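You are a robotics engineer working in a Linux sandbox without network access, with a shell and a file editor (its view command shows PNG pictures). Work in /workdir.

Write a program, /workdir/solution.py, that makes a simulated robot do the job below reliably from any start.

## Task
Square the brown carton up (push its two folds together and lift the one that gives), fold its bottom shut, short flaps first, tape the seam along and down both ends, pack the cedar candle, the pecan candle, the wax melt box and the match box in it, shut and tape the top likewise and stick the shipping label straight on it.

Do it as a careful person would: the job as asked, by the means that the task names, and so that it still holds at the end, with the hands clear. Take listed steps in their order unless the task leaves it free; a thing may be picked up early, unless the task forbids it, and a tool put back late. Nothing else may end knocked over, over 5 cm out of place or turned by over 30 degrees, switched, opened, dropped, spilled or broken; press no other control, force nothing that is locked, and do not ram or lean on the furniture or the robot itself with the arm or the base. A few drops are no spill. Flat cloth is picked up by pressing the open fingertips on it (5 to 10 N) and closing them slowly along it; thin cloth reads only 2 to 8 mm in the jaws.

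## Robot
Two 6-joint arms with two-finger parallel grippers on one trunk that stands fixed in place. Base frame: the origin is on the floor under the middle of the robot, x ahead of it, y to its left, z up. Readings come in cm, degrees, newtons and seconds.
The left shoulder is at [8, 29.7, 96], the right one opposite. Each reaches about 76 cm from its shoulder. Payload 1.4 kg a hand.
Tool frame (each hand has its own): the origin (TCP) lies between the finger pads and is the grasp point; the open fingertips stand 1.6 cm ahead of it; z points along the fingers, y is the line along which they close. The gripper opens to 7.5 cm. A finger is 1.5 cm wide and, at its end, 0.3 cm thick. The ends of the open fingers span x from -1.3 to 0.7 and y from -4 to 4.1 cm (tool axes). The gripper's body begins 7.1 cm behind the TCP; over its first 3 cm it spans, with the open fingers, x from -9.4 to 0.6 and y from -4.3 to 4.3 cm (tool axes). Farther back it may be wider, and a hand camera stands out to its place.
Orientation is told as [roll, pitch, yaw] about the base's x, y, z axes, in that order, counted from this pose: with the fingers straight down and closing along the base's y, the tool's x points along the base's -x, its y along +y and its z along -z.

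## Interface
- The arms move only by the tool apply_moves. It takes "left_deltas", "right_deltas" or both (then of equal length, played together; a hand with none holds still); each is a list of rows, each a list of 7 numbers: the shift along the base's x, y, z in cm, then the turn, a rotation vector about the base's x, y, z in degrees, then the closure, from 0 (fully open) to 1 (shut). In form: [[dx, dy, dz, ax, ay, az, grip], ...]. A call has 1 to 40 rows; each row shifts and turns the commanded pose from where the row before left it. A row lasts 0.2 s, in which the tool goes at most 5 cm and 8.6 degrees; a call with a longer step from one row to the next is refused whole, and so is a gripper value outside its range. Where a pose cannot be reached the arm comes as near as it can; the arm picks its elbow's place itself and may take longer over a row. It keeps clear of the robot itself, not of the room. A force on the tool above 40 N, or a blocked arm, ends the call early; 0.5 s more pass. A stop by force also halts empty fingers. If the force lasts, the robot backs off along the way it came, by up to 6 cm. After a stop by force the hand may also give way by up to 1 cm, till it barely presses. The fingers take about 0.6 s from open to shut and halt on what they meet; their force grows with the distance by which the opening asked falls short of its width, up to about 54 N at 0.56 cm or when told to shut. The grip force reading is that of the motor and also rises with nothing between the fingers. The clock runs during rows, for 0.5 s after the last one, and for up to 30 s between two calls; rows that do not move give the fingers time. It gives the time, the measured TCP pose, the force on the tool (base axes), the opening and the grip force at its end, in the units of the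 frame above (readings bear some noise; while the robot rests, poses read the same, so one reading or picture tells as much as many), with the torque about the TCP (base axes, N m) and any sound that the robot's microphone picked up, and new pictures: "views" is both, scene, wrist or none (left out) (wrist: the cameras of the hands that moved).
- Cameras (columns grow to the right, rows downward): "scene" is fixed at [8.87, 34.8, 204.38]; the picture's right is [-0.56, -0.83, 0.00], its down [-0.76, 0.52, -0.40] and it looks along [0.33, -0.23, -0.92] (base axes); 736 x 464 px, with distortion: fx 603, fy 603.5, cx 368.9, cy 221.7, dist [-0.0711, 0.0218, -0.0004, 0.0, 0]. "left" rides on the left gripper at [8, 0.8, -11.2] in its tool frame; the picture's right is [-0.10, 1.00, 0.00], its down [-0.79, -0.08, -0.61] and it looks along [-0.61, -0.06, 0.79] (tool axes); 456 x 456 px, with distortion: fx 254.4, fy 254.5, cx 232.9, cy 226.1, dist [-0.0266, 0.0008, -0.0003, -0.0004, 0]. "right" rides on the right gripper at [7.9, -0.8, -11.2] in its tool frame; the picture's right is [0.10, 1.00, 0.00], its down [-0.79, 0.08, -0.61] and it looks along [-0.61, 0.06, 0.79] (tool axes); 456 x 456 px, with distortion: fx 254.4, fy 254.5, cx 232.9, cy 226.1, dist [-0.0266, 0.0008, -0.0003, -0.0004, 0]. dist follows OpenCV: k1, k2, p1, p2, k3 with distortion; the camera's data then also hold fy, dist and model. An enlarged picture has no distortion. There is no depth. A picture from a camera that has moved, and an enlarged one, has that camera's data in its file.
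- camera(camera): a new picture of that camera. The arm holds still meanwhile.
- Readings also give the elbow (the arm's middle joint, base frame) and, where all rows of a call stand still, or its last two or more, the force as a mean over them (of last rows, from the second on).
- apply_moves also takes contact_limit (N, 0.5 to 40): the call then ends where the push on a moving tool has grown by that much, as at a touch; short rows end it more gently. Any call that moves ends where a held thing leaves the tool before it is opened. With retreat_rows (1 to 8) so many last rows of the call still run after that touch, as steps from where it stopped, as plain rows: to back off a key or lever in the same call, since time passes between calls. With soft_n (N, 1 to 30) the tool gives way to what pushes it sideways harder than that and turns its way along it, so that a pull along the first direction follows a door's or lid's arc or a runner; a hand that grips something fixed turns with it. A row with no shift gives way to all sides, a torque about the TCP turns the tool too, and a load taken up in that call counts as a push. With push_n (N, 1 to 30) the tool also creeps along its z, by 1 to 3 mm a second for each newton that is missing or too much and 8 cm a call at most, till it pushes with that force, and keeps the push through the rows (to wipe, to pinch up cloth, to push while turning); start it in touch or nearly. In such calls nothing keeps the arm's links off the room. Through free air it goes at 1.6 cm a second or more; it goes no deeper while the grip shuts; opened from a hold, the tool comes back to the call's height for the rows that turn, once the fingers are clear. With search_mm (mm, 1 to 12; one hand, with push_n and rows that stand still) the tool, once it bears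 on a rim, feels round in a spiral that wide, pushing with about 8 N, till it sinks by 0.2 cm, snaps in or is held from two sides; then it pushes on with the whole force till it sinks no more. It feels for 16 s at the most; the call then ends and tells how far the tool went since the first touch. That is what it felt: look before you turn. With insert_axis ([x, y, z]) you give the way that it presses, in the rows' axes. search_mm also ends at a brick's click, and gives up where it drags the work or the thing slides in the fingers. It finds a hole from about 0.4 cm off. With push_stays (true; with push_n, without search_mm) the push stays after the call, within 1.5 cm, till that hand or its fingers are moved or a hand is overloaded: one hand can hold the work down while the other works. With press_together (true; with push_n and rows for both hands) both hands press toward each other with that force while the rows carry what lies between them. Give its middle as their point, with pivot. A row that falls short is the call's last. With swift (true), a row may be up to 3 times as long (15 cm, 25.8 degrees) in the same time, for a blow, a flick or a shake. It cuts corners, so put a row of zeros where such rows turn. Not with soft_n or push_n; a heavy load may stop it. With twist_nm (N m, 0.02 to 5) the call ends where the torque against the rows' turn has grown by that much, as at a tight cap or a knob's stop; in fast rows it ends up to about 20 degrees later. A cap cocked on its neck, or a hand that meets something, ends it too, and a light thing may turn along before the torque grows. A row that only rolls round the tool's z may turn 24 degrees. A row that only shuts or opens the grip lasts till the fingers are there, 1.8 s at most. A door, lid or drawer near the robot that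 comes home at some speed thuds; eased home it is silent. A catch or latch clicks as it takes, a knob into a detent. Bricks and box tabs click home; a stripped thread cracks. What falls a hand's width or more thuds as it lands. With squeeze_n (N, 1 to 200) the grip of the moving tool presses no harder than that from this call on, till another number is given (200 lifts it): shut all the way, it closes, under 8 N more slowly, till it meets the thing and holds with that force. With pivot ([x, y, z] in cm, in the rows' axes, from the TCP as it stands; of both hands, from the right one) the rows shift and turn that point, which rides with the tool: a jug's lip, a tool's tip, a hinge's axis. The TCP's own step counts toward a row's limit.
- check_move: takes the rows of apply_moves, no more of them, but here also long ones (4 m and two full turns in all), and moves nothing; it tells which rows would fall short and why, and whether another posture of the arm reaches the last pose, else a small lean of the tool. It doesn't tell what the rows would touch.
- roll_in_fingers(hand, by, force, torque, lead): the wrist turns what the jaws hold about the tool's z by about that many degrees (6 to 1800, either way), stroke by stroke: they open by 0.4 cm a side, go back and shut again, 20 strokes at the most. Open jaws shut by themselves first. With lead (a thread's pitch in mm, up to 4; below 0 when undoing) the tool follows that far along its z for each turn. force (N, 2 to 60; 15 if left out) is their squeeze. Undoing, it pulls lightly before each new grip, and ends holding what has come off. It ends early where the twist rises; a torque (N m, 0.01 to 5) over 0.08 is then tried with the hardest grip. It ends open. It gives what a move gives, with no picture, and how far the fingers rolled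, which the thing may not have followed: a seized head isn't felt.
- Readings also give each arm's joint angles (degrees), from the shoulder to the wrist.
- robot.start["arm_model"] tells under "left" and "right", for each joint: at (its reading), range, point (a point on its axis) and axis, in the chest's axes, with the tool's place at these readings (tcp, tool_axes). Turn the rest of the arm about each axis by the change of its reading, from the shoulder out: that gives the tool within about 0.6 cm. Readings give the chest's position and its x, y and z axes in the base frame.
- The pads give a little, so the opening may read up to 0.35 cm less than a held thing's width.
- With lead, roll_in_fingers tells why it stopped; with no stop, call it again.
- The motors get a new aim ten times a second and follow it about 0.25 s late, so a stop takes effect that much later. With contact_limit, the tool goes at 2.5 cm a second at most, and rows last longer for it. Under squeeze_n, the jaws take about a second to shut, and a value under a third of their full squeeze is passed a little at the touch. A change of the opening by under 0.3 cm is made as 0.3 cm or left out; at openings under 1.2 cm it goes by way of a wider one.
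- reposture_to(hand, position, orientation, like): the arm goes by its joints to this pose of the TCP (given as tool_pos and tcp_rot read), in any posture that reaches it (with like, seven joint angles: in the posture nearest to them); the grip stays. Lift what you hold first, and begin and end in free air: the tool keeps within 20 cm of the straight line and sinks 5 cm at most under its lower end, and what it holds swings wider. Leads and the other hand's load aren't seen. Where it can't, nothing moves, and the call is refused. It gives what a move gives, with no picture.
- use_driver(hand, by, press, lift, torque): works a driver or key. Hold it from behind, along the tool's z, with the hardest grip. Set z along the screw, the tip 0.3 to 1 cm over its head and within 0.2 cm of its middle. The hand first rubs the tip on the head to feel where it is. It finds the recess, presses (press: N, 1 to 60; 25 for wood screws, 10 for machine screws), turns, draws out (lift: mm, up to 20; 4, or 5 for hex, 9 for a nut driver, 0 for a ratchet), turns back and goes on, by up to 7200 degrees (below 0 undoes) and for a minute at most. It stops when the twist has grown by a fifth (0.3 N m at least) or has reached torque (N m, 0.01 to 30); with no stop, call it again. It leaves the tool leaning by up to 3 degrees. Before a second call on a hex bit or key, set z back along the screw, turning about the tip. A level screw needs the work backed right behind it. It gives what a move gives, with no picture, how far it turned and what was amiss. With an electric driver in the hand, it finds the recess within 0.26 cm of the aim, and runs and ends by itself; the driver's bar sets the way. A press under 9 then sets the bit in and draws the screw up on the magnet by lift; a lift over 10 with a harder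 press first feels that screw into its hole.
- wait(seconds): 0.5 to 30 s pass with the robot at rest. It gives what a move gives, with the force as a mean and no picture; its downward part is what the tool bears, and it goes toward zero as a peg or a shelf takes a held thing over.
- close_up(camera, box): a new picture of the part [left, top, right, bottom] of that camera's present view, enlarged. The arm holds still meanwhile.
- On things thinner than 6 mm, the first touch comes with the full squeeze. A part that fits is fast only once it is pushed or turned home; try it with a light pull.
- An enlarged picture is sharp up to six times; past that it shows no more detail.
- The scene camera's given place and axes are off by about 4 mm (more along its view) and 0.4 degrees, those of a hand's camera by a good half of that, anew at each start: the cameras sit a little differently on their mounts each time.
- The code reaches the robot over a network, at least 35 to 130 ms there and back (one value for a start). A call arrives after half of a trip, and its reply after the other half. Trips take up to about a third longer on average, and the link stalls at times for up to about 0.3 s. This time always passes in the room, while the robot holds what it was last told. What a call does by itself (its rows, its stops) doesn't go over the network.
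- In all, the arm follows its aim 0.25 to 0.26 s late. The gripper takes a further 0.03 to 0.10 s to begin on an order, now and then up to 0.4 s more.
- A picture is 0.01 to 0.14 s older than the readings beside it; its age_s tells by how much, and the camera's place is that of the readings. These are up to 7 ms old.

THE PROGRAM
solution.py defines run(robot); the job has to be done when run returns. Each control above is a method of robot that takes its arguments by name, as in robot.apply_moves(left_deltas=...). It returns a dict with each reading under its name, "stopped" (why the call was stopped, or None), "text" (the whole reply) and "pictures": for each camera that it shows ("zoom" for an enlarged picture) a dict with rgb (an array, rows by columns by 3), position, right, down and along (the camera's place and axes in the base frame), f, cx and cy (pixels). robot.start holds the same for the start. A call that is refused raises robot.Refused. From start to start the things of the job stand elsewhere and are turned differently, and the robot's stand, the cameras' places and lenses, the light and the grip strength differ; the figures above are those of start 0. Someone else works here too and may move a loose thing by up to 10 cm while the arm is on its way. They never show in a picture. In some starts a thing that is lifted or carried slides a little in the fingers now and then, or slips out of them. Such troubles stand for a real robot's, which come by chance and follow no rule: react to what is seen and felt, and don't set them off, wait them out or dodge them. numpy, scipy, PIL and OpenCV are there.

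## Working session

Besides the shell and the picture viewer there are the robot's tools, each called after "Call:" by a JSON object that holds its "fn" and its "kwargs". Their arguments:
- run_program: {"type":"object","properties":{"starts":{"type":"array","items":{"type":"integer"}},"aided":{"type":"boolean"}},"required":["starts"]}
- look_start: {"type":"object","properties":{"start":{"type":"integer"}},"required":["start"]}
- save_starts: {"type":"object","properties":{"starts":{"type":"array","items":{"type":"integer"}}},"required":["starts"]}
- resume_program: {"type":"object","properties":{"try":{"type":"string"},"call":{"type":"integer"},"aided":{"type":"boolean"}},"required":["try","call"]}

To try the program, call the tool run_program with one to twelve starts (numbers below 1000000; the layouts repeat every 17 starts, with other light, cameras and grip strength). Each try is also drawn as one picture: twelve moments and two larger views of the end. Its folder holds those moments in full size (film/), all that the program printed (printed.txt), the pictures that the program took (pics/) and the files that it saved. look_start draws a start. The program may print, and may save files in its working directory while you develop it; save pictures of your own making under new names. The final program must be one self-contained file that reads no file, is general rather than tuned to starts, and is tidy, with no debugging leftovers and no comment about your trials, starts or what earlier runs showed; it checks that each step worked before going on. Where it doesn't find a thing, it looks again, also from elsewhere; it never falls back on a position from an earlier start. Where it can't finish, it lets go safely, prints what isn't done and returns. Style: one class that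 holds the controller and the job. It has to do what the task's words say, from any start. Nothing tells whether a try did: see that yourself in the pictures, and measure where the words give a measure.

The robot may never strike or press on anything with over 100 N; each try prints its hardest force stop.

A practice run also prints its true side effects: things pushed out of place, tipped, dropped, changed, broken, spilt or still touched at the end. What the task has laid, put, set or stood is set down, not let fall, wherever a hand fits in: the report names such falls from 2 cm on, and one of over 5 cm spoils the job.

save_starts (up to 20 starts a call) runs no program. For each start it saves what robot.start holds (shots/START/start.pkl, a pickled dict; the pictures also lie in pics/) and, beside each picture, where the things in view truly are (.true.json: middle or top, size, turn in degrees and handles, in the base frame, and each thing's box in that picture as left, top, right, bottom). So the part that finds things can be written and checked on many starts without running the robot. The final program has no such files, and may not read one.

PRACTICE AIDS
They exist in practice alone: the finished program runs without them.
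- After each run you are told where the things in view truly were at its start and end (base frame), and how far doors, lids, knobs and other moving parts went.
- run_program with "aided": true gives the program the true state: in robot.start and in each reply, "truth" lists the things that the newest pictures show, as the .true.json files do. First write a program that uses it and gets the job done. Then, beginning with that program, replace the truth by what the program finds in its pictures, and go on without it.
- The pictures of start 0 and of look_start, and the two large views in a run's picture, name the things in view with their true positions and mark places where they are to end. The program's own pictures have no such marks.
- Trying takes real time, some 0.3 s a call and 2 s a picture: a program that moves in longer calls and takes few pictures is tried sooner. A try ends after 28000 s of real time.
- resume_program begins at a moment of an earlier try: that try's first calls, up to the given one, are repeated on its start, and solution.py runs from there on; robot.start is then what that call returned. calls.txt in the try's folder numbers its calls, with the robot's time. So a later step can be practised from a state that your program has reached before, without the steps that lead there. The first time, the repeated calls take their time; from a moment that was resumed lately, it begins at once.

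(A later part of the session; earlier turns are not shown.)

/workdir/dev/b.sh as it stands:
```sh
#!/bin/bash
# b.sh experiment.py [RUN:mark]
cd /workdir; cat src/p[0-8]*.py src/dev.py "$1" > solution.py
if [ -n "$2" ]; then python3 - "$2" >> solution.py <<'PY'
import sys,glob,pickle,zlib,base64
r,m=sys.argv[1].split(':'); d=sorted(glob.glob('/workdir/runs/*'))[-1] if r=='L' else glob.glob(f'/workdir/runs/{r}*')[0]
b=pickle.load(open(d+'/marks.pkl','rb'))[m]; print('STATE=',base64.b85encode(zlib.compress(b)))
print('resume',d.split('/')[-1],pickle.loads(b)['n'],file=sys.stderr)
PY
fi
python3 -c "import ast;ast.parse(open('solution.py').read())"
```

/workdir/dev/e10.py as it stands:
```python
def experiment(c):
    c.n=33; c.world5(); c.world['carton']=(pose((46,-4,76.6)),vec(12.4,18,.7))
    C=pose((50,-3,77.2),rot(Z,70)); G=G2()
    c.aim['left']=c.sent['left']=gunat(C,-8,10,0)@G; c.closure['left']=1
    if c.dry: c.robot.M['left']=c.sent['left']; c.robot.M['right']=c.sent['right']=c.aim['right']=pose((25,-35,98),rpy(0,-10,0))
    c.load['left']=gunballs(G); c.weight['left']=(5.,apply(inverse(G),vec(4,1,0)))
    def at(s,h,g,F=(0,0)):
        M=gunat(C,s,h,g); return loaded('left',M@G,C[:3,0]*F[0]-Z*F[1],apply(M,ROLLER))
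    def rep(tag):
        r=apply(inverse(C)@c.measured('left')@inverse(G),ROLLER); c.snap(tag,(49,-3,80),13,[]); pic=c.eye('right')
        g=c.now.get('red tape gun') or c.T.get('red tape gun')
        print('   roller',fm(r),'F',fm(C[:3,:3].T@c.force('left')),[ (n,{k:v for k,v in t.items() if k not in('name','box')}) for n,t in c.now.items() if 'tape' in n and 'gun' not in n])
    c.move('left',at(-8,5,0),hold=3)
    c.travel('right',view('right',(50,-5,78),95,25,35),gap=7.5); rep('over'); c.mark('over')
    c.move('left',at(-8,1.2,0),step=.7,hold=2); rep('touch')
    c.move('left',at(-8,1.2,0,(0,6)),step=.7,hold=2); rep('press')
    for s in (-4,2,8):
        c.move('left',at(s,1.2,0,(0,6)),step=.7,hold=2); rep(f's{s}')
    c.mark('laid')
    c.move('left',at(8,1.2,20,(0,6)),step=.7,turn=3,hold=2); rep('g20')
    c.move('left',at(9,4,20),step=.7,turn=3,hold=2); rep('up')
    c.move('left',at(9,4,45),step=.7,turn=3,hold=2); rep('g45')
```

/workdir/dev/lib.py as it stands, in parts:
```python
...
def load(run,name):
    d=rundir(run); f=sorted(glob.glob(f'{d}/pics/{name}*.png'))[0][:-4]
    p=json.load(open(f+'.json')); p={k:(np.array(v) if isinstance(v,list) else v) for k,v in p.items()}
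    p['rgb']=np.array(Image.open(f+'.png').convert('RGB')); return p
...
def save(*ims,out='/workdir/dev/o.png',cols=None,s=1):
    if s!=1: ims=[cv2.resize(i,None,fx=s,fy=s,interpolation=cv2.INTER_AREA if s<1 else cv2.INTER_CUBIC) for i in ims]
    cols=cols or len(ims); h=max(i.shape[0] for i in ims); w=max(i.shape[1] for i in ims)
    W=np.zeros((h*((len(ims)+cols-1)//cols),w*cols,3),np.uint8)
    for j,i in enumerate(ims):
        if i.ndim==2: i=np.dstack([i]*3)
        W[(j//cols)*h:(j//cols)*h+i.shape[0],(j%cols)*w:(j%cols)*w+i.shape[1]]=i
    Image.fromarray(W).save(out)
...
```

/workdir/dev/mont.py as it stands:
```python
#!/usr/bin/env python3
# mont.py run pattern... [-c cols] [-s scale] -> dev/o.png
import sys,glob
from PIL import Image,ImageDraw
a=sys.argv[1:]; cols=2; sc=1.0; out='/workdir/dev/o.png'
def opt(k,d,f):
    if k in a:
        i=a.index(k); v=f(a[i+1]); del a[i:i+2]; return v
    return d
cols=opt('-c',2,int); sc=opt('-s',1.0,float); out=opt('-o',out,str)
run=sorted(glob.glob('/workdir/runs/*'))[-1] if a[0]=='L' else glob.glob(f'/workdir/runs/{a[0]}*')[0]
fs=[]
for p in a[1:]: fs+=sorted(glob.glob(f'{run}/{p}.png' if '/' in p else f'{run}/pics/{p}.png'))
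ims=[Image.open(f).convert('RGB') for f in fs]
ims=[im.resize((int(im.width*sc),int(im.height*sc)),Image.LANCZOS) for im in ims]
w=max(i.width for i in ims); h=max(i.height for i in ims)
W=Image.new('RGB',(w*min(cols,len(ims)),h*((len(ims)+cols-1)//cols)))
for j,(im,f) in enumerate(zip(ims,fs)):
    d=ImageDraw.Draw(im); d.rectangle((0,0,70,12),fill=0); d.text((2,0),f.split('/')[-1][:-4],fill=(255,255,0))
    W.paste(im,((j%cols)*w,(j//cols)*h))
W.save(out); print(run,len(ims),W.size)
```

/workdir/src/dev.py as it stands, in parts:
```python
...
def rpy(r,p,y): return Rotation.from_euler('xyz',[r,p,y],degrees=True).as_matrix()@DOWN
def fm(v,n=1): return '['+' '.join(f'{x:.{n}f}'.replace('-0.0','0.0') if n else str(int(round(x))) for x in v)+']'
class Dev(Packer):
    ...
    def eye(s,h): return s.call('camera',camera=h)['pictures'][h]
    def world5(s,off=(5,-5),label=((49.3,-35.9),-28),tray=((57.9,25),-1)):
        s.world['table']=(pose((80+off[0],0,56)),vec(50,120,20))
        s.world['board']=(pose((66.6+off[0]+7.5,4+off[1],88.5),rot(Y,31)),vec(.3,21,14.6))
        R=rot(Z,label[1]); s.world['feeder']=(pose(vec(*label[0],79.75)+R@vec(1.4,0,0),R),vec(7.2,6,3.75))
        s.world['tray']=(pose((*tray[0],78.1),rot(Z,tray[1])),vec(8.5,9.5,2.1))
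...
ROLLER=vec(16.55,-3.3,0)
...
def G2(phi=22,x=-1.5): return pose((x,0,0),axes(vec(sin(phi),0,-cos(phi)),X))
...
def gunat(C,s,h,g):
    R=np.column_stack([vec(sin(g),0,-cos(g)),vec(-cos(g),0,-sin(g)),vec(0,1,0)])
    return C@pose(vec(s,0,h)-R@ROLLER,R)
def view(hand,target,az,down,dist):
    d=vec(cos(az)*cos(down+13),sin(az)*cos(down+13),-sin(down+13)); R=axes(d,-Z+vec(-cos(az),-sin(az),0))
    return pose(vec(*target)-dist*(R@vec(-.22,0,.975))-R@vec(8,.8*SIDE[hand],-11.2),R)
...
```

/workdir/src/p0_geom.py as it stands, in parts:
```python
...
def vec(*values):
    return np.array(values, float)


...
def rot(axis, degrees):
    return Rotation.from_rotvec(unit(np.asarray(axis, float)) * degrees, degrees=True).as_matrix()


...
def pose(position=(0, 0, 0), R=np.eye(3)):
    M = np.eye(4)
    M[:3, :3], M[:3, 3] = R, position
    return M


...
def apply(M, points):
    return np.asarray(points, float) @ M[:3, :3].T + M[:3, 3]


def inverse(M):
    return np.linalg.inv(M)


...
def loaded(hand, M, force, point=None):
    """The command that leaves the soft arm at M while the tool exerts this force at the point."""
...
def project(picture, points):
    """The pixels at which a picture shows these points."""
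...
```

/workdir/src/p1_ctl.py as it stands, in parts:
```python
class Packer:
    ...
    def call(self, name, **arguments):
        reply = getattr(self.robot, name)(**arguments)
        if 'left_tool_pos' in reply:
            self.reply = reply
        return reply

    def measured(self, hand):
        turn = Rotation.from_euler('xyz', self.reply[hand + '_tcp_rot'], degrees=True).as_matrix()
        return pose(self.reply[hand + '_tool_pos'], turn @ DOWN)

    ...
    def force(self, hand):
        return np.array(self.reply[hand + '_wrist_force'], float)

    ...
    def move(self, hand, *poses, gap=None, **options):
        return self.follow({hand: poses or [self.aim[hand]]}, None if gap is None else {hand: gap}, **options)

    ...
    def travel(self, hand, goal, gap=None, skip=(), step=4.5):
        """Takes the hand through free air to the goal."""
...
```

```bash
cd /workdir; python3 - <<'EOF'
s=open('/workdir/dev/e10.py').read()
s=s.replace("    c.load['left']=gunballs","    C=pose((49,2,77.2),rot(Z,70))\n    c.load['left']=gunballs").replace("view('right',(50,-5,78),95,25,35)","view('right',(49,0,78),85,32,33)").replace("(49,-3,80),13","(49,2,80),13")
open('/workdir/dev/e10.py','w').write(s)
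EOF
dev/b.sh dev/e10.py; dev/dry.py 5
```

```text
35:arms=-3.7 | 39:arms=-3.5 l:carton=-0.3 | 42:l:table=-3.7 l:carton=-2.6 arms=-0.7 | 45:l:table=-3.8 l:carton=-2.7 arms=1.1 | 48:l:table=-4.0 l:carton=-2.8 | 51:l:table=-4.2 l:carton=-3.0 | 54:l:table=-4.2 l:carton=-3.2 | 57:l:table=-2.9 l:carton=-2.4 | 60:arms=0.8 (29 calls)
```

```bash
cd /workdir; for a in "100,25,42" "110,30,40" "60,30,42" "95,30,42"; do sed -i -E "s/view\('right',\(49,0,78\),[0-9,]+\)/view('right',(49,0,78),$a)/" dev/e10.py; dev/b.sh dev/e10.py; dev/dry.py 5 2>&1 | tail -1 | cut -c1-150; done
```

```text
RuntimeError: the right hand cannot reach its next place
RuntimeError: the right hand cannot reach its next place
39:l:carton=-0.3 | 42:l:table=-3.7 l:carton=-2.6 | 45:l:table=-3.8 l:carton=-2.7 | 48:l:table=-4.0 l:carton=-2.8 | 51:l:table=-4.2 l:carton=-3.0 | 54:
RuntimeError: the right hand cannot reach its next place
```

```bash
cd /workdir; sed -i -E "s/view\('right',\(49,0,78\),[0-9,]+\)/view('right',(49,0,78),60,30,42)/" dev/e10.py; dev/b.sh dev/e10.py; dev/dry.py 5 2>&1 | tail -1
```

```text
39:l:carton=-0.3 | 42:l:table=-3.7 l:carton=-2.6 | 45:l:table=-3.8 l:carton=-2.7 | 48:l:table=-4.0 l:carton=-2.8 | 51:l:table=-4.2 l:carton=-3.0 | 54:l:table=-4.2 l:carton=-3.2 | 57:l:table=-2.9 l:carton=-2.4 (29 calls)
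```

Call:
{"fn": "resume_program", "kwargs": {"try": "021_start5", "call": 33, "aided": true}}

```text
start 5: the program ran to its end; ended at 69 s after 29 calls; force stops 0; side effects: order gun is still touched; picture: runs/022_start5/film.png
truly, at the start (base frame, cm): brown carton middle [46.2, 3.0, 76.2], turned -92.0 degrees; cedar candle middle [62.0, 29.4, 78.3], turned -91.0 degrees; brown carton inside top [41.7, 3.2, 83.6], turned -92.0 degrees; pecan candle middle [54.0, 20.6, 78.3], turned -91.0 degrees; wax melt box middle [62.0, 20.4, 77.8], turned -91.0 degrees; match box middle [54.0, 29.7, 77.5], turned -91.0 degrees; shipping label middle [49.3, -35.9, 83.5], turned -118.0 degrees; brown carton back bottom flap middle [36.8, -11.1, 77.1], turned to 0.0 degrees (shut 90.0, open 0.0); brown carton back wall middle [45.6, -11.5, 77.1], turned to 178.0 degrees (shut 90.0, open 0.0); brown carton front bottom flap middle [37.5, 3.4, 76.2], turned to 0.0 degrees (shut 90.0, open 0.0); brown carton left bottom flap middle [38.0, 6.6, 76.8], turned to 0.0 degrees (shut 90.0, open 0.0); brown carton left wall middle [46.3, 6.3, 76.8], turned to 2.0 degrees (shut 90.0, open 0.0); brown carton back top flap middle [54.3, -11.8, 77.1], turned to 0.0 degrees (shut 90.0, open 0.0); brown carton front top flap middle [55.0, 2.6, 76.2], turned to 0.0 degrees (shut 90.0, open 0.0); brown carton left top flap middle [54.7, 5.9, 76.8], turned to 0.0 degrees (shut 90.0, open 0.0); teal t-shirt middle [49.1, 63.9, 79.1], its own corners (two of the hem, then the upper outer ends) [[45.9, 62.8, 76.9], [48.5, 62.2, 76.1], [54.9, 55.3, 76.1], [46.4, 73.9, 76.2]], the middle of its top edge [53.4, 65.6, 76.2], 21% lying open
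truly, at the end (base frame, cm): brown carton middle [46.2, 3.0, 76.2], turned -92.0 degrees; cedar candle middle [61.9, 29.3, 78.3], turned -90.0 degrees; brown carton inside top [41.7, 3.2, 83.6], turned -92.0 degrees; pecan candle middle [54.0, 20.4, 78.3], turned -91.0 degrees; wax melt box middle [62.0, 20.3, 77.8], turned -90.0 degrees; match box middle [53.9, 29.5, 77.5], turned -90.0 degrees; shipping label middle [49.3, -35.9, 83.5], turned -118.0 degrees; red tape gun middle [48.5, -1.6, 87.5], turned 65.0 degrees; brown carton back wall middle [45.6, -11.5, 77.1], turned to 178.0 degrees (shut 90.0, open 0.0); brown carton left wall middle [46.3, 6.3, 76.8], turned to 2.0 degrees (shut 90.0, open 0.0); brown carton front top flap middle [55.0, 2.6, 76.2], turned to 0.0 degrees (shut 90.0, open 0.0); brown carton back top flap middle [54.3, -11.8, 77.1], turned to 0.0 degrees (shut 90.0, open 0.0); brown carton left top flap middle [54.7, 5.9, 76.8], turned to 0.3 degrees (shut 90.0, open 0.0); brown carton front bottom flap middle [37.5, 3.4, 76.2], turned to -0.0 degrees (shut 90.0, open 0.0); brown carton back bottom flap middle [36.8, -11.1, 77.1], turned to 0.0 degrees (shut 90.0, open 0.0); brown carton left bottom flap middle [38.0, 6.6, 76.8], turned to 0.0 degrees (shut 90.0, open 0.0)
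truly, parts that move: brown carton back bottom flap turns from 90 (shut) to 0 (open) degrees: 0 at the start, 0 to 0 on the way, 0 at the end; brown carton back wall turns from 90 (shut) to 0 (open) degrees: 178 at the start, 178 to 178 on the way, 178 at the end; brown carton front bottom flap turns from 90 (shut) to 0 (open) degrees: 0 at the start, 0 to 0 on the way, -0 at the end; brown carton left bottom flap turns from 90 (shut) to 0 (open) degrees: 0 at the start, 0 to 0 on the way, 0 at the end; brown carton left wall turns from 90 (shut) to 0 (open) degrees: 2 at the start, 2 to 2 on the way, 2 at the end; brown carton back top flap turns from 90 (shut) to 0 (open) degrees: 0 at the start, 0 to 0 on the way, 0 at the end; brown carton front top flap turns from 90 (shut) to 0 (open) degrees: 0 at the start, 0 to 0 on the way, 0 at the end; brown carton left top flap turns from 90 (shut) to 0 (open) degrees: 0 at the start, 0 to 0.3 on the way, 0.3 at the end
#37 over w=2 K[45.9 -4.3 76.7] x88/-0.01 z[1.00 0.04 0.00] gun[45.2 -10.8 94.7]y30t92
   roller [-8.5 -0.2 4.7] F [-1.8 -2.5 -3.1] []
@over=38 #40 touch w=2 K[45.9 -4.3 76.7] x88/-0.01 z[1.00 0.04 0.00] gun[45.3 -10.7 92.8]y6t94
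   roller [-8.6 -0.7 2.6] F [-0.2 -1.1 -3.0] []
#43 press w=2 K[45.9 -4.3 76.7] x88/-0.01 z[1.00 0.04 0.00] gun[45.1 -10.6 92.4]y15t94
   roller [-8.5 -0.2 2.0] F [0.8 0.5 1.6] []
#46 s-4 w=2 K[45.9 -4.3 76.7] x88/-0.01 z[1.00 0.04 0.00] gun[46.8 -7.5 92.5]y4t94
   roller [-5.1 -0.8 2.0] F [-1.6 -0.8 4.2] []
#49 s2 w=2 K[45.9 -4.3 76.7] x88/-0.01 z[1.00 0.04 0.00] gun[48.8 -1.6 92.3]y11t94
   roller [1.3 -0.6 1.7] F [-1.5 -1.5 1.5] []
#52 s8 w=2 K[45.9 -4.3 76.7] x88/-0.01 z[1.00 0.04 0.00] gun[50.9 4.3 92.0]y20t93
   roller [7.7 -0.4 1.4] F [-0.8 -2.3 1.9] []
@laid=53 #55 g20 w=2 K[45.9 -4.3 76.7] x88/-0.01 z[1.00 0.04 0.00] gun[49.2 1.1 89.3]y63t92
   roller [7.8 0.2 1.0] F [1.2 1.9 1.4] []
#58 up w=2 K[45.9 -4.3 76.7] x88/-0.01 z[1.00 0.04 0.00] gun[49.4 1.4 91.2]y63t92
   roller [8.7 0.1 3.4] F [0.6 0.1 -5.6] []
#61 g45 w=2 K[45.9 -4.3 76.7] x88/-0.01 z[1.00 0.04 0.00] gun[48.5 -1.6 87.5]y65t92
   roller [9.0 0.1 4.3] F [1.4 1.6 -3.9] []
```

```bash
cd /workdir; ls runs/022*/pics | grep png | tr '\n' ' '; python3 - <<'EOF'
exec(open('/workdir/dev/lib.py').read())
fs=sorted(glob.glob('/workdir/runs/022*/pics/*_zoom.png')); fr=sorted(glob.glob('/workdir/runs/022*/pics/*_right.png'))
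fs=fs[-9:]; fr=fr[-9:]
ims=[cv2.resize(np.array(Image.open(fs[i]).convert('RGB')),(400,270),interpolation=cv2.INTER_AREA) for i in (2,5,8)]
ims+=[cv2.resize(np.array(Image.open(fr[i]).convert('RGB'))[20:182,110:350],(400,270),interpolation=cv2.INTER_CUBIC) for i in (2,5,8)]
save(*ims,cols=3)
EOF
```

```text
040_left.png 044_scene.png 045_zoom.png 046_right.png 048_zoom.png 049_right.png 052_zoom.png 053_right.png 055_zoom.png 056_right.png 059_zoom.png 060_right.png 062_zoom.png 063_right.png 066_zoom.png 067_right.png 069_zoom.png 070_right.png 073_zoom.png 074_right.png 
```

View /workdir/dev/o.png

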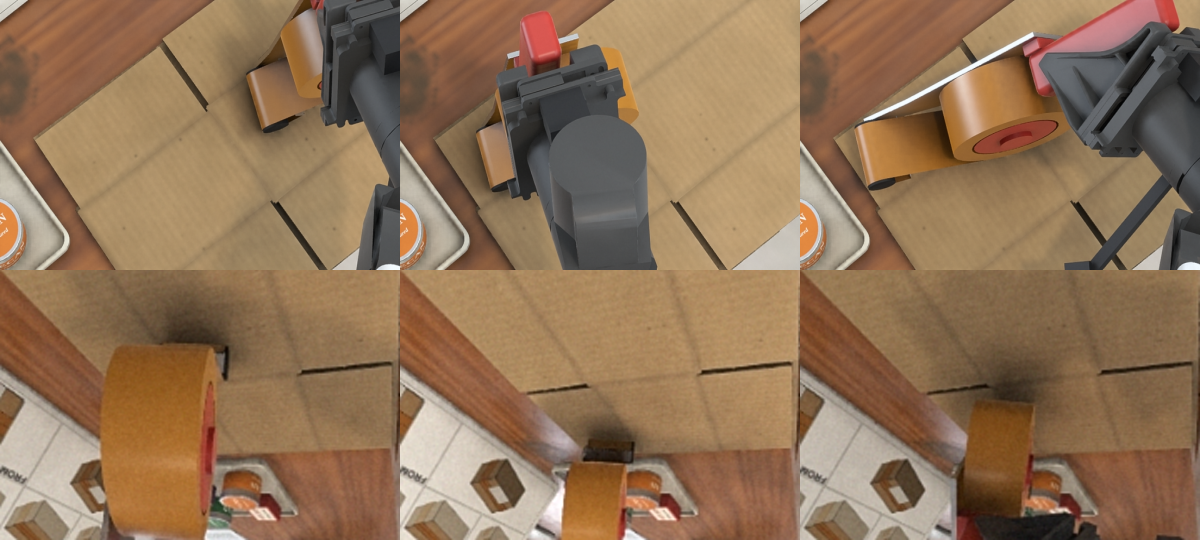

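```bash
cd /workdir; cat > dev/e11.py <<'EOF'
def zoom(c,cam,p,half):
    pic=c.eye(cam) if cam!='scene' else c.call('camera',camera='scene')['pictures']['scene']
    u=project(pic,p); k=half*pic['f']/np.linalg.norm(np.array(p)-pic['position']); h,w=pic['rgb'].shape[:2]
    if not c.dry: return c.call('close_up',camera=cam,box=[int(v) for v in (max(0,u[0]-k),max(0,u[1]-k),min(w-1,u[0]+k),min(h-1,u[1]+k))])['pictures']['zoom']
def experiment(c):
    C=pose((49,2,77.2),rot(Z,70)); G=G2(); del c.world['carton']
    c.travel('right',pose((25,-38,98),rpy(0,-10,0)))
    c.move('left',gunat(C,-8,12,0)@G)
    for az,g,x,y,z in ((60,85,48,12,104),(60,20,48,0,90)):
        C=pose((x,y,z),rot(Z,az)); c.travel('left',gunat(C,0,0,g)@G)
        p=apply(c.measured('left')@inverse(G),ROLLER+vec(-1,1,0))-Z; zoom(c,'scene',p,6)
    for az,dn,d in ((60,20,28),(110,5,24),(150,5,22)):
        try: c.travel('right',view('right',p,az,dn,d)); zoom(c,'right',p,5.5)
        except RuntimeError as e: print(az,e)
EOF
dev/b.sh dev/e11.py 022:over; dev/dry.py 5 -v
```

```text
110 the right hand cannot reach its next place
150 the right hand cannot reach its next place
45:arms=-1.2 (8 calls)resume 022_start5 38
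```

```bash
cd /workdir; cat >> src/dev.py <<'EOF'
def zoom(c,cam,p,half):
    pic=c.eye(cam)
    u=project(pic,p); k=half*pic['f']/np.linalg.norm(np.array(p)-pic['position']); h,w=pic['rgb'].shape[:2]
    if not c.dry: return c.call('close_up',camera=cam,box=[int(v) for v in (max(0,u[0]-k),max(0,u[1]-k),min(w-1,u[0]+k),min(h-1,u[1]+k))])['pictures']['zoom']
EOF
cat > dev/e11.py <<'EOF'
def experiment(c):
    c.world5((-10,-5),((34.3,-35),-19),((34.8,23.1),79))
    H=pose((38.1,40.9,78.9),rot(Z,1)); c.world['gun']=(H@pose((2.4,1.7,0)),vec(15.4,6.3,2.9)); p=apply(H,(15,-1.5,0))
    for az,dn,d in ((0,77,22),(-70,45,22),(-110,50,22),(60,45,22),(0,100,24)):
        M=view('left',p,az,dn,d) if dn<77 else pose(p-d*(rpy(0,dn-77,0)@vec(-.22,0,.975))-rpy(0,dn-77,0)@vec(8,.8,-11.2),rpy(0,dn-77,0))
        try: c.travel('left',M); zoom(c,'left',p,5)
        except RuntimeError as e: print(az,e)
    print(c.T.get('red tape gun'))
EOF
dev/b.sh dev/e11.py; dev/dry.py 8 -v
```

```text
0 the left hand cannot reach its next place
-110 the left hand cannot reach its next place
0 the left hand cannot reach its next place
{'name': 'red tape gun', 'centre': [40.5, 42.6, 78.9], 'size': [30.7, 12.5, 5.8], 'yaw': 1.0, 'tilt': 0, 'foot_top_z': [76.0, 81.8], 'handles': [[31.2, 40.8, 78.9]]}
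clear (4 calls)
```

```bash
cd /workdir; sed -i "s/((0,77,22),(-70,45,22),(-110,50,22),(60,45,22),(0,100,24))/((0,58,22),(-70,45,22),(-100,30,22),(60,45,22),(90,35,22),(-120,55,22))/" dev/e11.py; dev/b.sh dev/e11.py; dev/dry.py 8 -v
```

```text
-100 the left hand cannot reach its next place
-120 the left hand cannot reach its next place
{'name': 'red tape gun', 'centre': [40.5, 42.6, 78.9], 'size': [30.7, 12.5, 5.8], 'yaw': 1.0, 'tilt': 0, 'foot_top_z': [76.0, 81.8], 'handles': [[31.2, 40.8, 78.9]]}
clear (8 calls)
```

Call:
{"fn": "run_program", "kwargs": {"starts": [8], "aided": true}}

```text
start 8: the program ran to its end; ended at 15 s after 12 calls; force stops 0; side effects: none; picture: runs/023_start8/film.png
truly, at the start (base frame, cm): brown carton middle [39.0, -0.2, 76.2], turned -97.0 degrees; cedar candle middle [31.1, 27.8, 78.3], turned -11.0 degrees; brown carton inside top [34.6, 0.3, 83.6], turned -97.0 degrees; pecan candle middle [38.5, 18.4, 78.3], turned -11.0 degrees; wax melt box middle [40.0, 26.3, 77.8], turned -11.0 degrees; match box middle [29.5, 19.9, 77.5], turned -11.0 degrees; shipping label middle [34.3, -35.1, 83.5], turned -109.0 degrees; label feeder middle [36.7, -36.0, 79.7], turned -109.0 degrees; order tray middle [34.8, 23.0, 76.6], turned -11.0 degrees; brown carton left bottom flap middle [31.1, 4.1, 76.8], turned to 0.0 degrees (shut 90.0, open 0.0); brown carton left wall middle [39.4, 3.0, 76.8], turned to 2.0 degrees (shut 90.0, open 0.0); brown carton front bottom flap middle [30.3, 0.9, 76.2], turned to 0.0 degrees (shut 90.0, open 0.0); red tape gun middle [40.5, 42.6, 78.9], turned 1.0 degrees; brown carton left top flap middle [47.7, 2.0, 76.8], turned to 0.0 degrees (shut 90.0, open 0.0); brown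 carton right bottom flap middle [28.5, -16.8, 76.4], turned to -0.0 degrees (shut 90.0, open 0.0); brown carton front top flap middle [47.7, -1.3, 76.2], turned to 0.0 degrees (shut 90.0, open 0.0)
truly, at the end (base frame, cm): cedar candle middle [31.1, 27.8, 78.3], turned -11.0 degrees; brown carton inside top [34.6, 0.3, 83.6], turned -97.0 degrees; pecan candle middle [38.5, 18.4, 78.3], turned -11.0 degrees; wax melt box middle [40.0, 26.3, 77.8], turned -11.0 degrees; match box middle [29.5, 19.9, 77.5], turned -11.0 degrees; shipping label middle [34.3, -35.1, 83.5], turned -109.0 degrees; red tape gun middle [40.5, 42.6, 78.9], turned 1.0 degrees; label feeder middle [36.7, -36.0, 79.7], turned -109.0 degrees; folded booklet middle [56.0, 53.0, 76.1], turned 5.0 degrees; order tray middle [34.8, 23.0, 76.6], turned -11.0 degrees; brown carton right bottom flap middle [28.5, -16.8, 76.4], turned to -0.0 degrees (shut 90.0, open 0.0); brown carton right wall middle [36.8, -17.8, 76.4], turned to 2.0 degrees (shut 90.0, open 0.0); booklet stapler middle [84.5, 43.0, 79.1], turned -90.0 degrees; brown carton back bottom flap middle [28.6, -13.5, 77.1], turned to 0.0 degrees (shut 90.0, open 0.0); brown carton back wall middle [37.2, -14.6, 77.1], turned to 178.0 degrees (shut 90.0, open 0.0); brown carton right top flap middle [45.1, -18.9, 76.4], turned to -0.0 degrees (shut 90.0, open 0.0)
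truly, parts that move: brown carton left bottom flap turns from 90 (shut) to 0 (open) degrees: 0 at the start, 0 to 0 on the way, 0 at the end; brown carton left wall turns from 90 (shut) to 0 (open) degrees: 2 at the start, 2 to 2 on the way, 2 at the end; brown carton front bottom flap turns from 90 (shut) to 0 (open) degrees: 0 at the start, 0 to 0 on the way, 0 at the end; brown carton left top flap turns from 90 (shut) to 0 (open) degrees: 0 at the start, 0 to 0 on the way, 0 at the end; brown carton right bottom flap turns from 90 (shut) to 0 (open) degrees: -0 at the start, -0 to -0 on the way, -0 at the end; brown carton front top flap turns from 90 (shut) to 0 (open) degrees: 0 at the start, 0 to 0 on the way, 0 at the end; brown carton right wall turns from 90 (shut) to 0 (open) degrees: 2 at the start, 2 to 2 on the way, 2 at the end; adding machine switch slides from 0 (shut) to 16 (open) mm: 0 at the start, 0 to 0 on the way, 0 at the end
-100 the left hand cannot reach its next place
-120 the left hand cannot reach its next place
{'name': 'red tape gun', 'centre': [40.5, 42.6, 78.9], 'size': [30.7, 12.5, 5.8], 'yaw': 1.0, 'tilt': 0, 'foot_top_z': [76.0, 81.8], 'handles': [[31.2, 40.8, 78.9]]}
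```

```bash
cd /workdir; dev/mont.py L '*_zoom' -c 4 -s 0.7
```

```text
/workdir/runs/023_start8 4 (1276, 319)
```

View /workdir/dev/o.png

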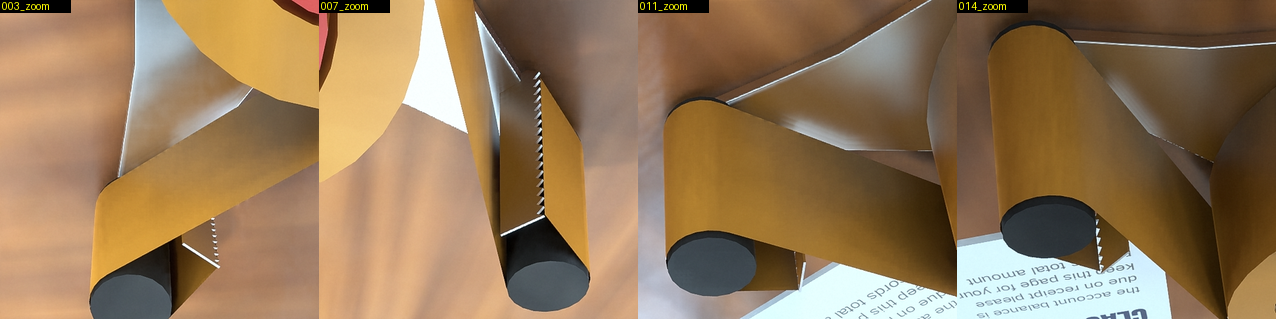

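```bash
cd /workdir; cat > dev/e10.py <<'EOF'
def experiment(c):
    C=pose((49,2,77.2),rot(Z,70)); G=G2(); del c.world['carton']
    def at(s,h,g,F=(0,0)):
        M=gunat(C@pose(R=rot(X,4)),s,h,g); return loaded('left',M@G,C[:3,0]*F[0]-Z*F[1],apply(M,ROLLER))
    def rep(tag):
        r=apply(inverse(C)@c.measured('left')@inverse(G),ROLLER); pic=c.eye('right')
        g=c.now.get('red tape gun') or c.T.get('red tape gun')
        print(c.n,tag,'roller',fm(r),'F',fm(C[:3,:3].T@c.force('left')),g['tilt'],[ (n,{k:v for k,v in t.items() if k not in('name','box')}) for n,t in c.now.items() if 'tape' in n and 'gun' not in n])
    c.move('left',at(-10,1.2,0),at(-10,1.2,0,(0,14)),step=.7,hold=5); rep('press')
    c.move('left',at(-3,1.2,0,(0,14)),step=.5,hold=2); rep('go')
    c.move('left',at(-3,1.2,38,(0,8)),step=.7,turn=3,hold=5); rep('tilt')
    c.move('left',at(4,1.2,38,(0,8)),step=.5,hold=2); rep('go')
    c.move('left',at(4,1.2,50,(0,8)),step=.7,turn=3,hold=5); rep('tilt')
    c.move('left',at(4,1.2,10,(0,8)),at(10,1.2,0,(0,8)),step=.7,turn=3,hold=2); rep('go')
    c.move('left',at(10,8,0),step=.7,hold=2); rep('up')
EOF
dev/b.sh dev/e10.py 022:over; dev/dry.py 5
```

```text
39:l:table=-6.3 | 41:l:table=-5.7 | 43:l:table=-7.7 arms=-3.6 | 45:l:table=-5.0 arms=-3.2 | 47:l:table=-5.8 arms=-0.9 | 49:l:table=-5.7 arms=-0.7 | 51:l:table=-4.5 (14 calls)resume 022_start5 38
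```

```bash
cd /workdir; sed -i "s/pic=c.eye('right')/pic=c.snap('',(49,2,80),15,[])/; s/^    c.move('left',at(-10,1.2,0),at/    c.travel('right',pose((25,-42,98),rpy(0,-10,0)))\n&/" dev/e10.py; dev/b.sh dev/e10.py 022:over; dev/dry.py 5
```

```text
40:l:table=-6.3 | 43:l:table=-5.7 | 45:l:table=-7.7 | 47:l:table=-5.0 | 49:l:table=-5.8 | 51:l:table=-5.7 | 53:l:table=-4.5 (16 calls)resume 022_start5 38
```

Call:
{"fn": "resume_program", "kwargs": {"try": "022_start5", "call": 38, "aided": true}}

```text
start 5: the program ran to its end; ended at 85 s after 16 calls; force stops 0; side effects: order gun is still touched; picture: runs/024_start5/film.png
truly, at the start (base frame, cm): brown carton middle [46.2, 3.0, 76.2], turned -92.0 degrees; cedar candle middle [62.0, 29.4, 78.3], turned -91.0 degrees; brown carton inside top [41.7, 3.2, 83.6], turned -92.0 degrees; pecan candle middle [54.0, 20.6, 78.3], turned -91.0 degrees; wax melt box middle [62.0, 20.4, 77.8], turned -91.0 degrees; match box middle [54.0, 29.7, 77.5], turned -91.0 degrees; shipping label middle [49.3, -35.9, 83.5], turned -118.0 degrees; brown carton back bottom flap middle [36.8, -11.1, 77.1], turned to 0.0 degrees (shut 90.0, open 0.0); brown carton back wall middle [45.6, -11.5, 77.1], turned to 178.0 degrees (shut 90.0, open 0.0); brown carton front bottom flap middle [37.5, 3.4, 76.2], turned to 0.0 degrees (shut 90.0, open 0.0); brown carton left bottom flap middle [38.0, 6.6, 76.8], turned to 0.0 degrees (shut 90.0, open 0.0); brown carton left wall middle [46.3, 6.3, 76.8], turned to 2.0 degrees (shut 90.0, open 0.0); brown carton back top flap middle [54.3, -11.8, 77.1], turned to 0.0 degrees (shut 90.0, open 0.0); brown carton front top flap middle [55.0, 2.6, 76.2], turned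 to 0.0 degrees (shut 90.0, open 0.0); brown carton left top flap middle [54.7, 5.9, 76.8], turned to 0.0 degrees (shut 90.0, open 0.0); teal t-shirt middle [49.1, 63.9, 79.1], its own corners (two of the hem, then the upper outer ends) [[45.9, 62.8, 76.9], [48.5, 62.2, 76.1], [54.9, 55.3, 76.1], [46.4, 73.9, 76.2]], the middle of its top edge [53.4, 65.6, 76.2], 21% lying open
truly, at the end (base frame, cm): brown carton middle [46.2, 3.0, 76.2], turned -92.0 degrees; cedar candle middle [61.9, 29.3, 78.3], turned -90.0 degrees; brown carton inside top [41.8, 3.2, 83.6], turned -92.0 degrees; pecan candle middle [54.0, 20.4, 78.3], turned -91.0 degrees; wax melt box middle [62.0, 20.3, 77.8], turned -90.0 degrees; match box middle [53.9, 29.5, 77.5], turned -90.0 degrees; shipping label middle [49.3, -35.9, 83.5], turned -118.0 degrees; red tape gun middle [52.7, 5.9, 97.8], turned 108.0 degrees; brown carton left top flap middle [54.7, 5.9, 76.8], turned to 0.4 degrees (shut 90.0, open 0.0); brown carton left wall middle [46.3, 6.3, 76.8], turned to 2.0 degrees (shut 90.0, open 0.0); brown carton front top flap middle [55.0, 2.7, 76.2], turned to 0.0 degrees (shut 90.0, open 0.0); brown carton left bottom flap middle [38.0, 6.6, 76.8], turned to 0.0 degrees (shut 90.0, open 0.0); brown carton front bottom flap middle [37.5, 3.4, 76.2], turned to 0.0 degrees (shut 90.0, open 0.0); leaflet middle [79.0, 1.9, 89.3], turned -90.0 degrees; order tray middle [57.9, 24.7, 76.6], turned -90.0 degrees; brown carton back top flap middle [54.3, -11.8, 77.1], turned to 0.0 degrees (shut 90.0, open 0.0)
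truly, parts that move: brown carton back bottom flap turns from 90 (shut) to 0 (open) degrees: 0 at the start, 0 to 0 on the way, 0 at the end; brown carton back wall turns from 90 (shut) to 0 (open) degrees: 178 at the start, 178 to 178 on the way, 178 at the end; brown carton front bottom flap turns from 90 (shut) to 0 (open) degrees: 0 at the start, 0 to 0 on the way, 0 at the end; brown carton left bottom flap turns from 90 (shut) to 0 (open) degrees: 0 at the start, 0 to 0 on the way, 0 at the end; brown carton left wall turns from 90 (shut) to 0 (open) degrees: 2 at the start, 2 to 2 on the way, 2 at the end; brown carton back top flap turns from 90 (shut) to 0 (open) degrees: 0 at the start, 0 to 0 on the way, 0 at the end; brown carton front top flap turns from 90 (shut) to 0 (open) degrees: 0 at the start, 0 to 0 on the way, 0 at the end; brown carton left top flap turns from 90 (shut) to 0 (open) degrees: 0 at the start, 0 to 0.4 on the way, 0.4 at the end
#42  w=2 K[45.9 -4.3 76.7] x88/-0.01 z[1.00 0.04 0.00] gun[45.8 -12.4 92.3]y74t90
42 press roller [-10.1 -0.2 1.8] F [1.2 1.8 9.9] 90 []
#44  w=2 K[45.9 -4.3 76.7] x88/-0.01 z[1.00 0.04 0.00] gun[47.5 -7.4 92.5]y64t90
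44 go roller [-4.9 -0.3 1.7] F [-2.7 -1.6 11.4] 90 []
#46  w=2 K[45.9 -4.3 76.7] x88/-0.01 z[1.00 0.04 0.00] gun[45.8 -12.3 86.2]y70t89
46 tilt roller [-3.4 -0.4 1.3] F [1.8 2.5 3.4] 89 []
#48  w=2 K[45.9 -4.3 76.7] x88/-0.01 z[1.00 0.04 0.00] gun[47.7 -6.9 86.1]y68t89
48 go roller [2.6 -0.7 0.9] F [-1.7 -1.8 2.6] 89 []
#50  w=2 K[45.9 -4.3 76.7] x88/-0.01 z[1.00 0.04 0.00] gun[47.6 -8.4 85.9]y67t92
50 tilt roller [2.1 -1.3 2.3] F [2.7 3.4 7.5] 92 []
#52  w=2 K[45.9 -4.3 76.7] x88/-0.01 z[1.00 0.04 0.00] gun[52.5 6.0 91.8]y91t89
52 go roller [9.9 -0.3 1.3] F [-1.2 -1.3 4.1] 89 []
#54  w=2 K[45.9 -4.3 76.7] x88/-0.00 z[1.00 0.04 0.01] gun[52.7 5.9 97.8]y108t88
54 up roller [9.8 -0.6 7.6] F [0.1 -0.7 -6.6] 88 []
```

```bash
cd /workdir; dev/mont.py L '*_zoom' -c 4 -s 0.42
```

```text
/workdir/runs/024_start5 7 (1236, 386)
```

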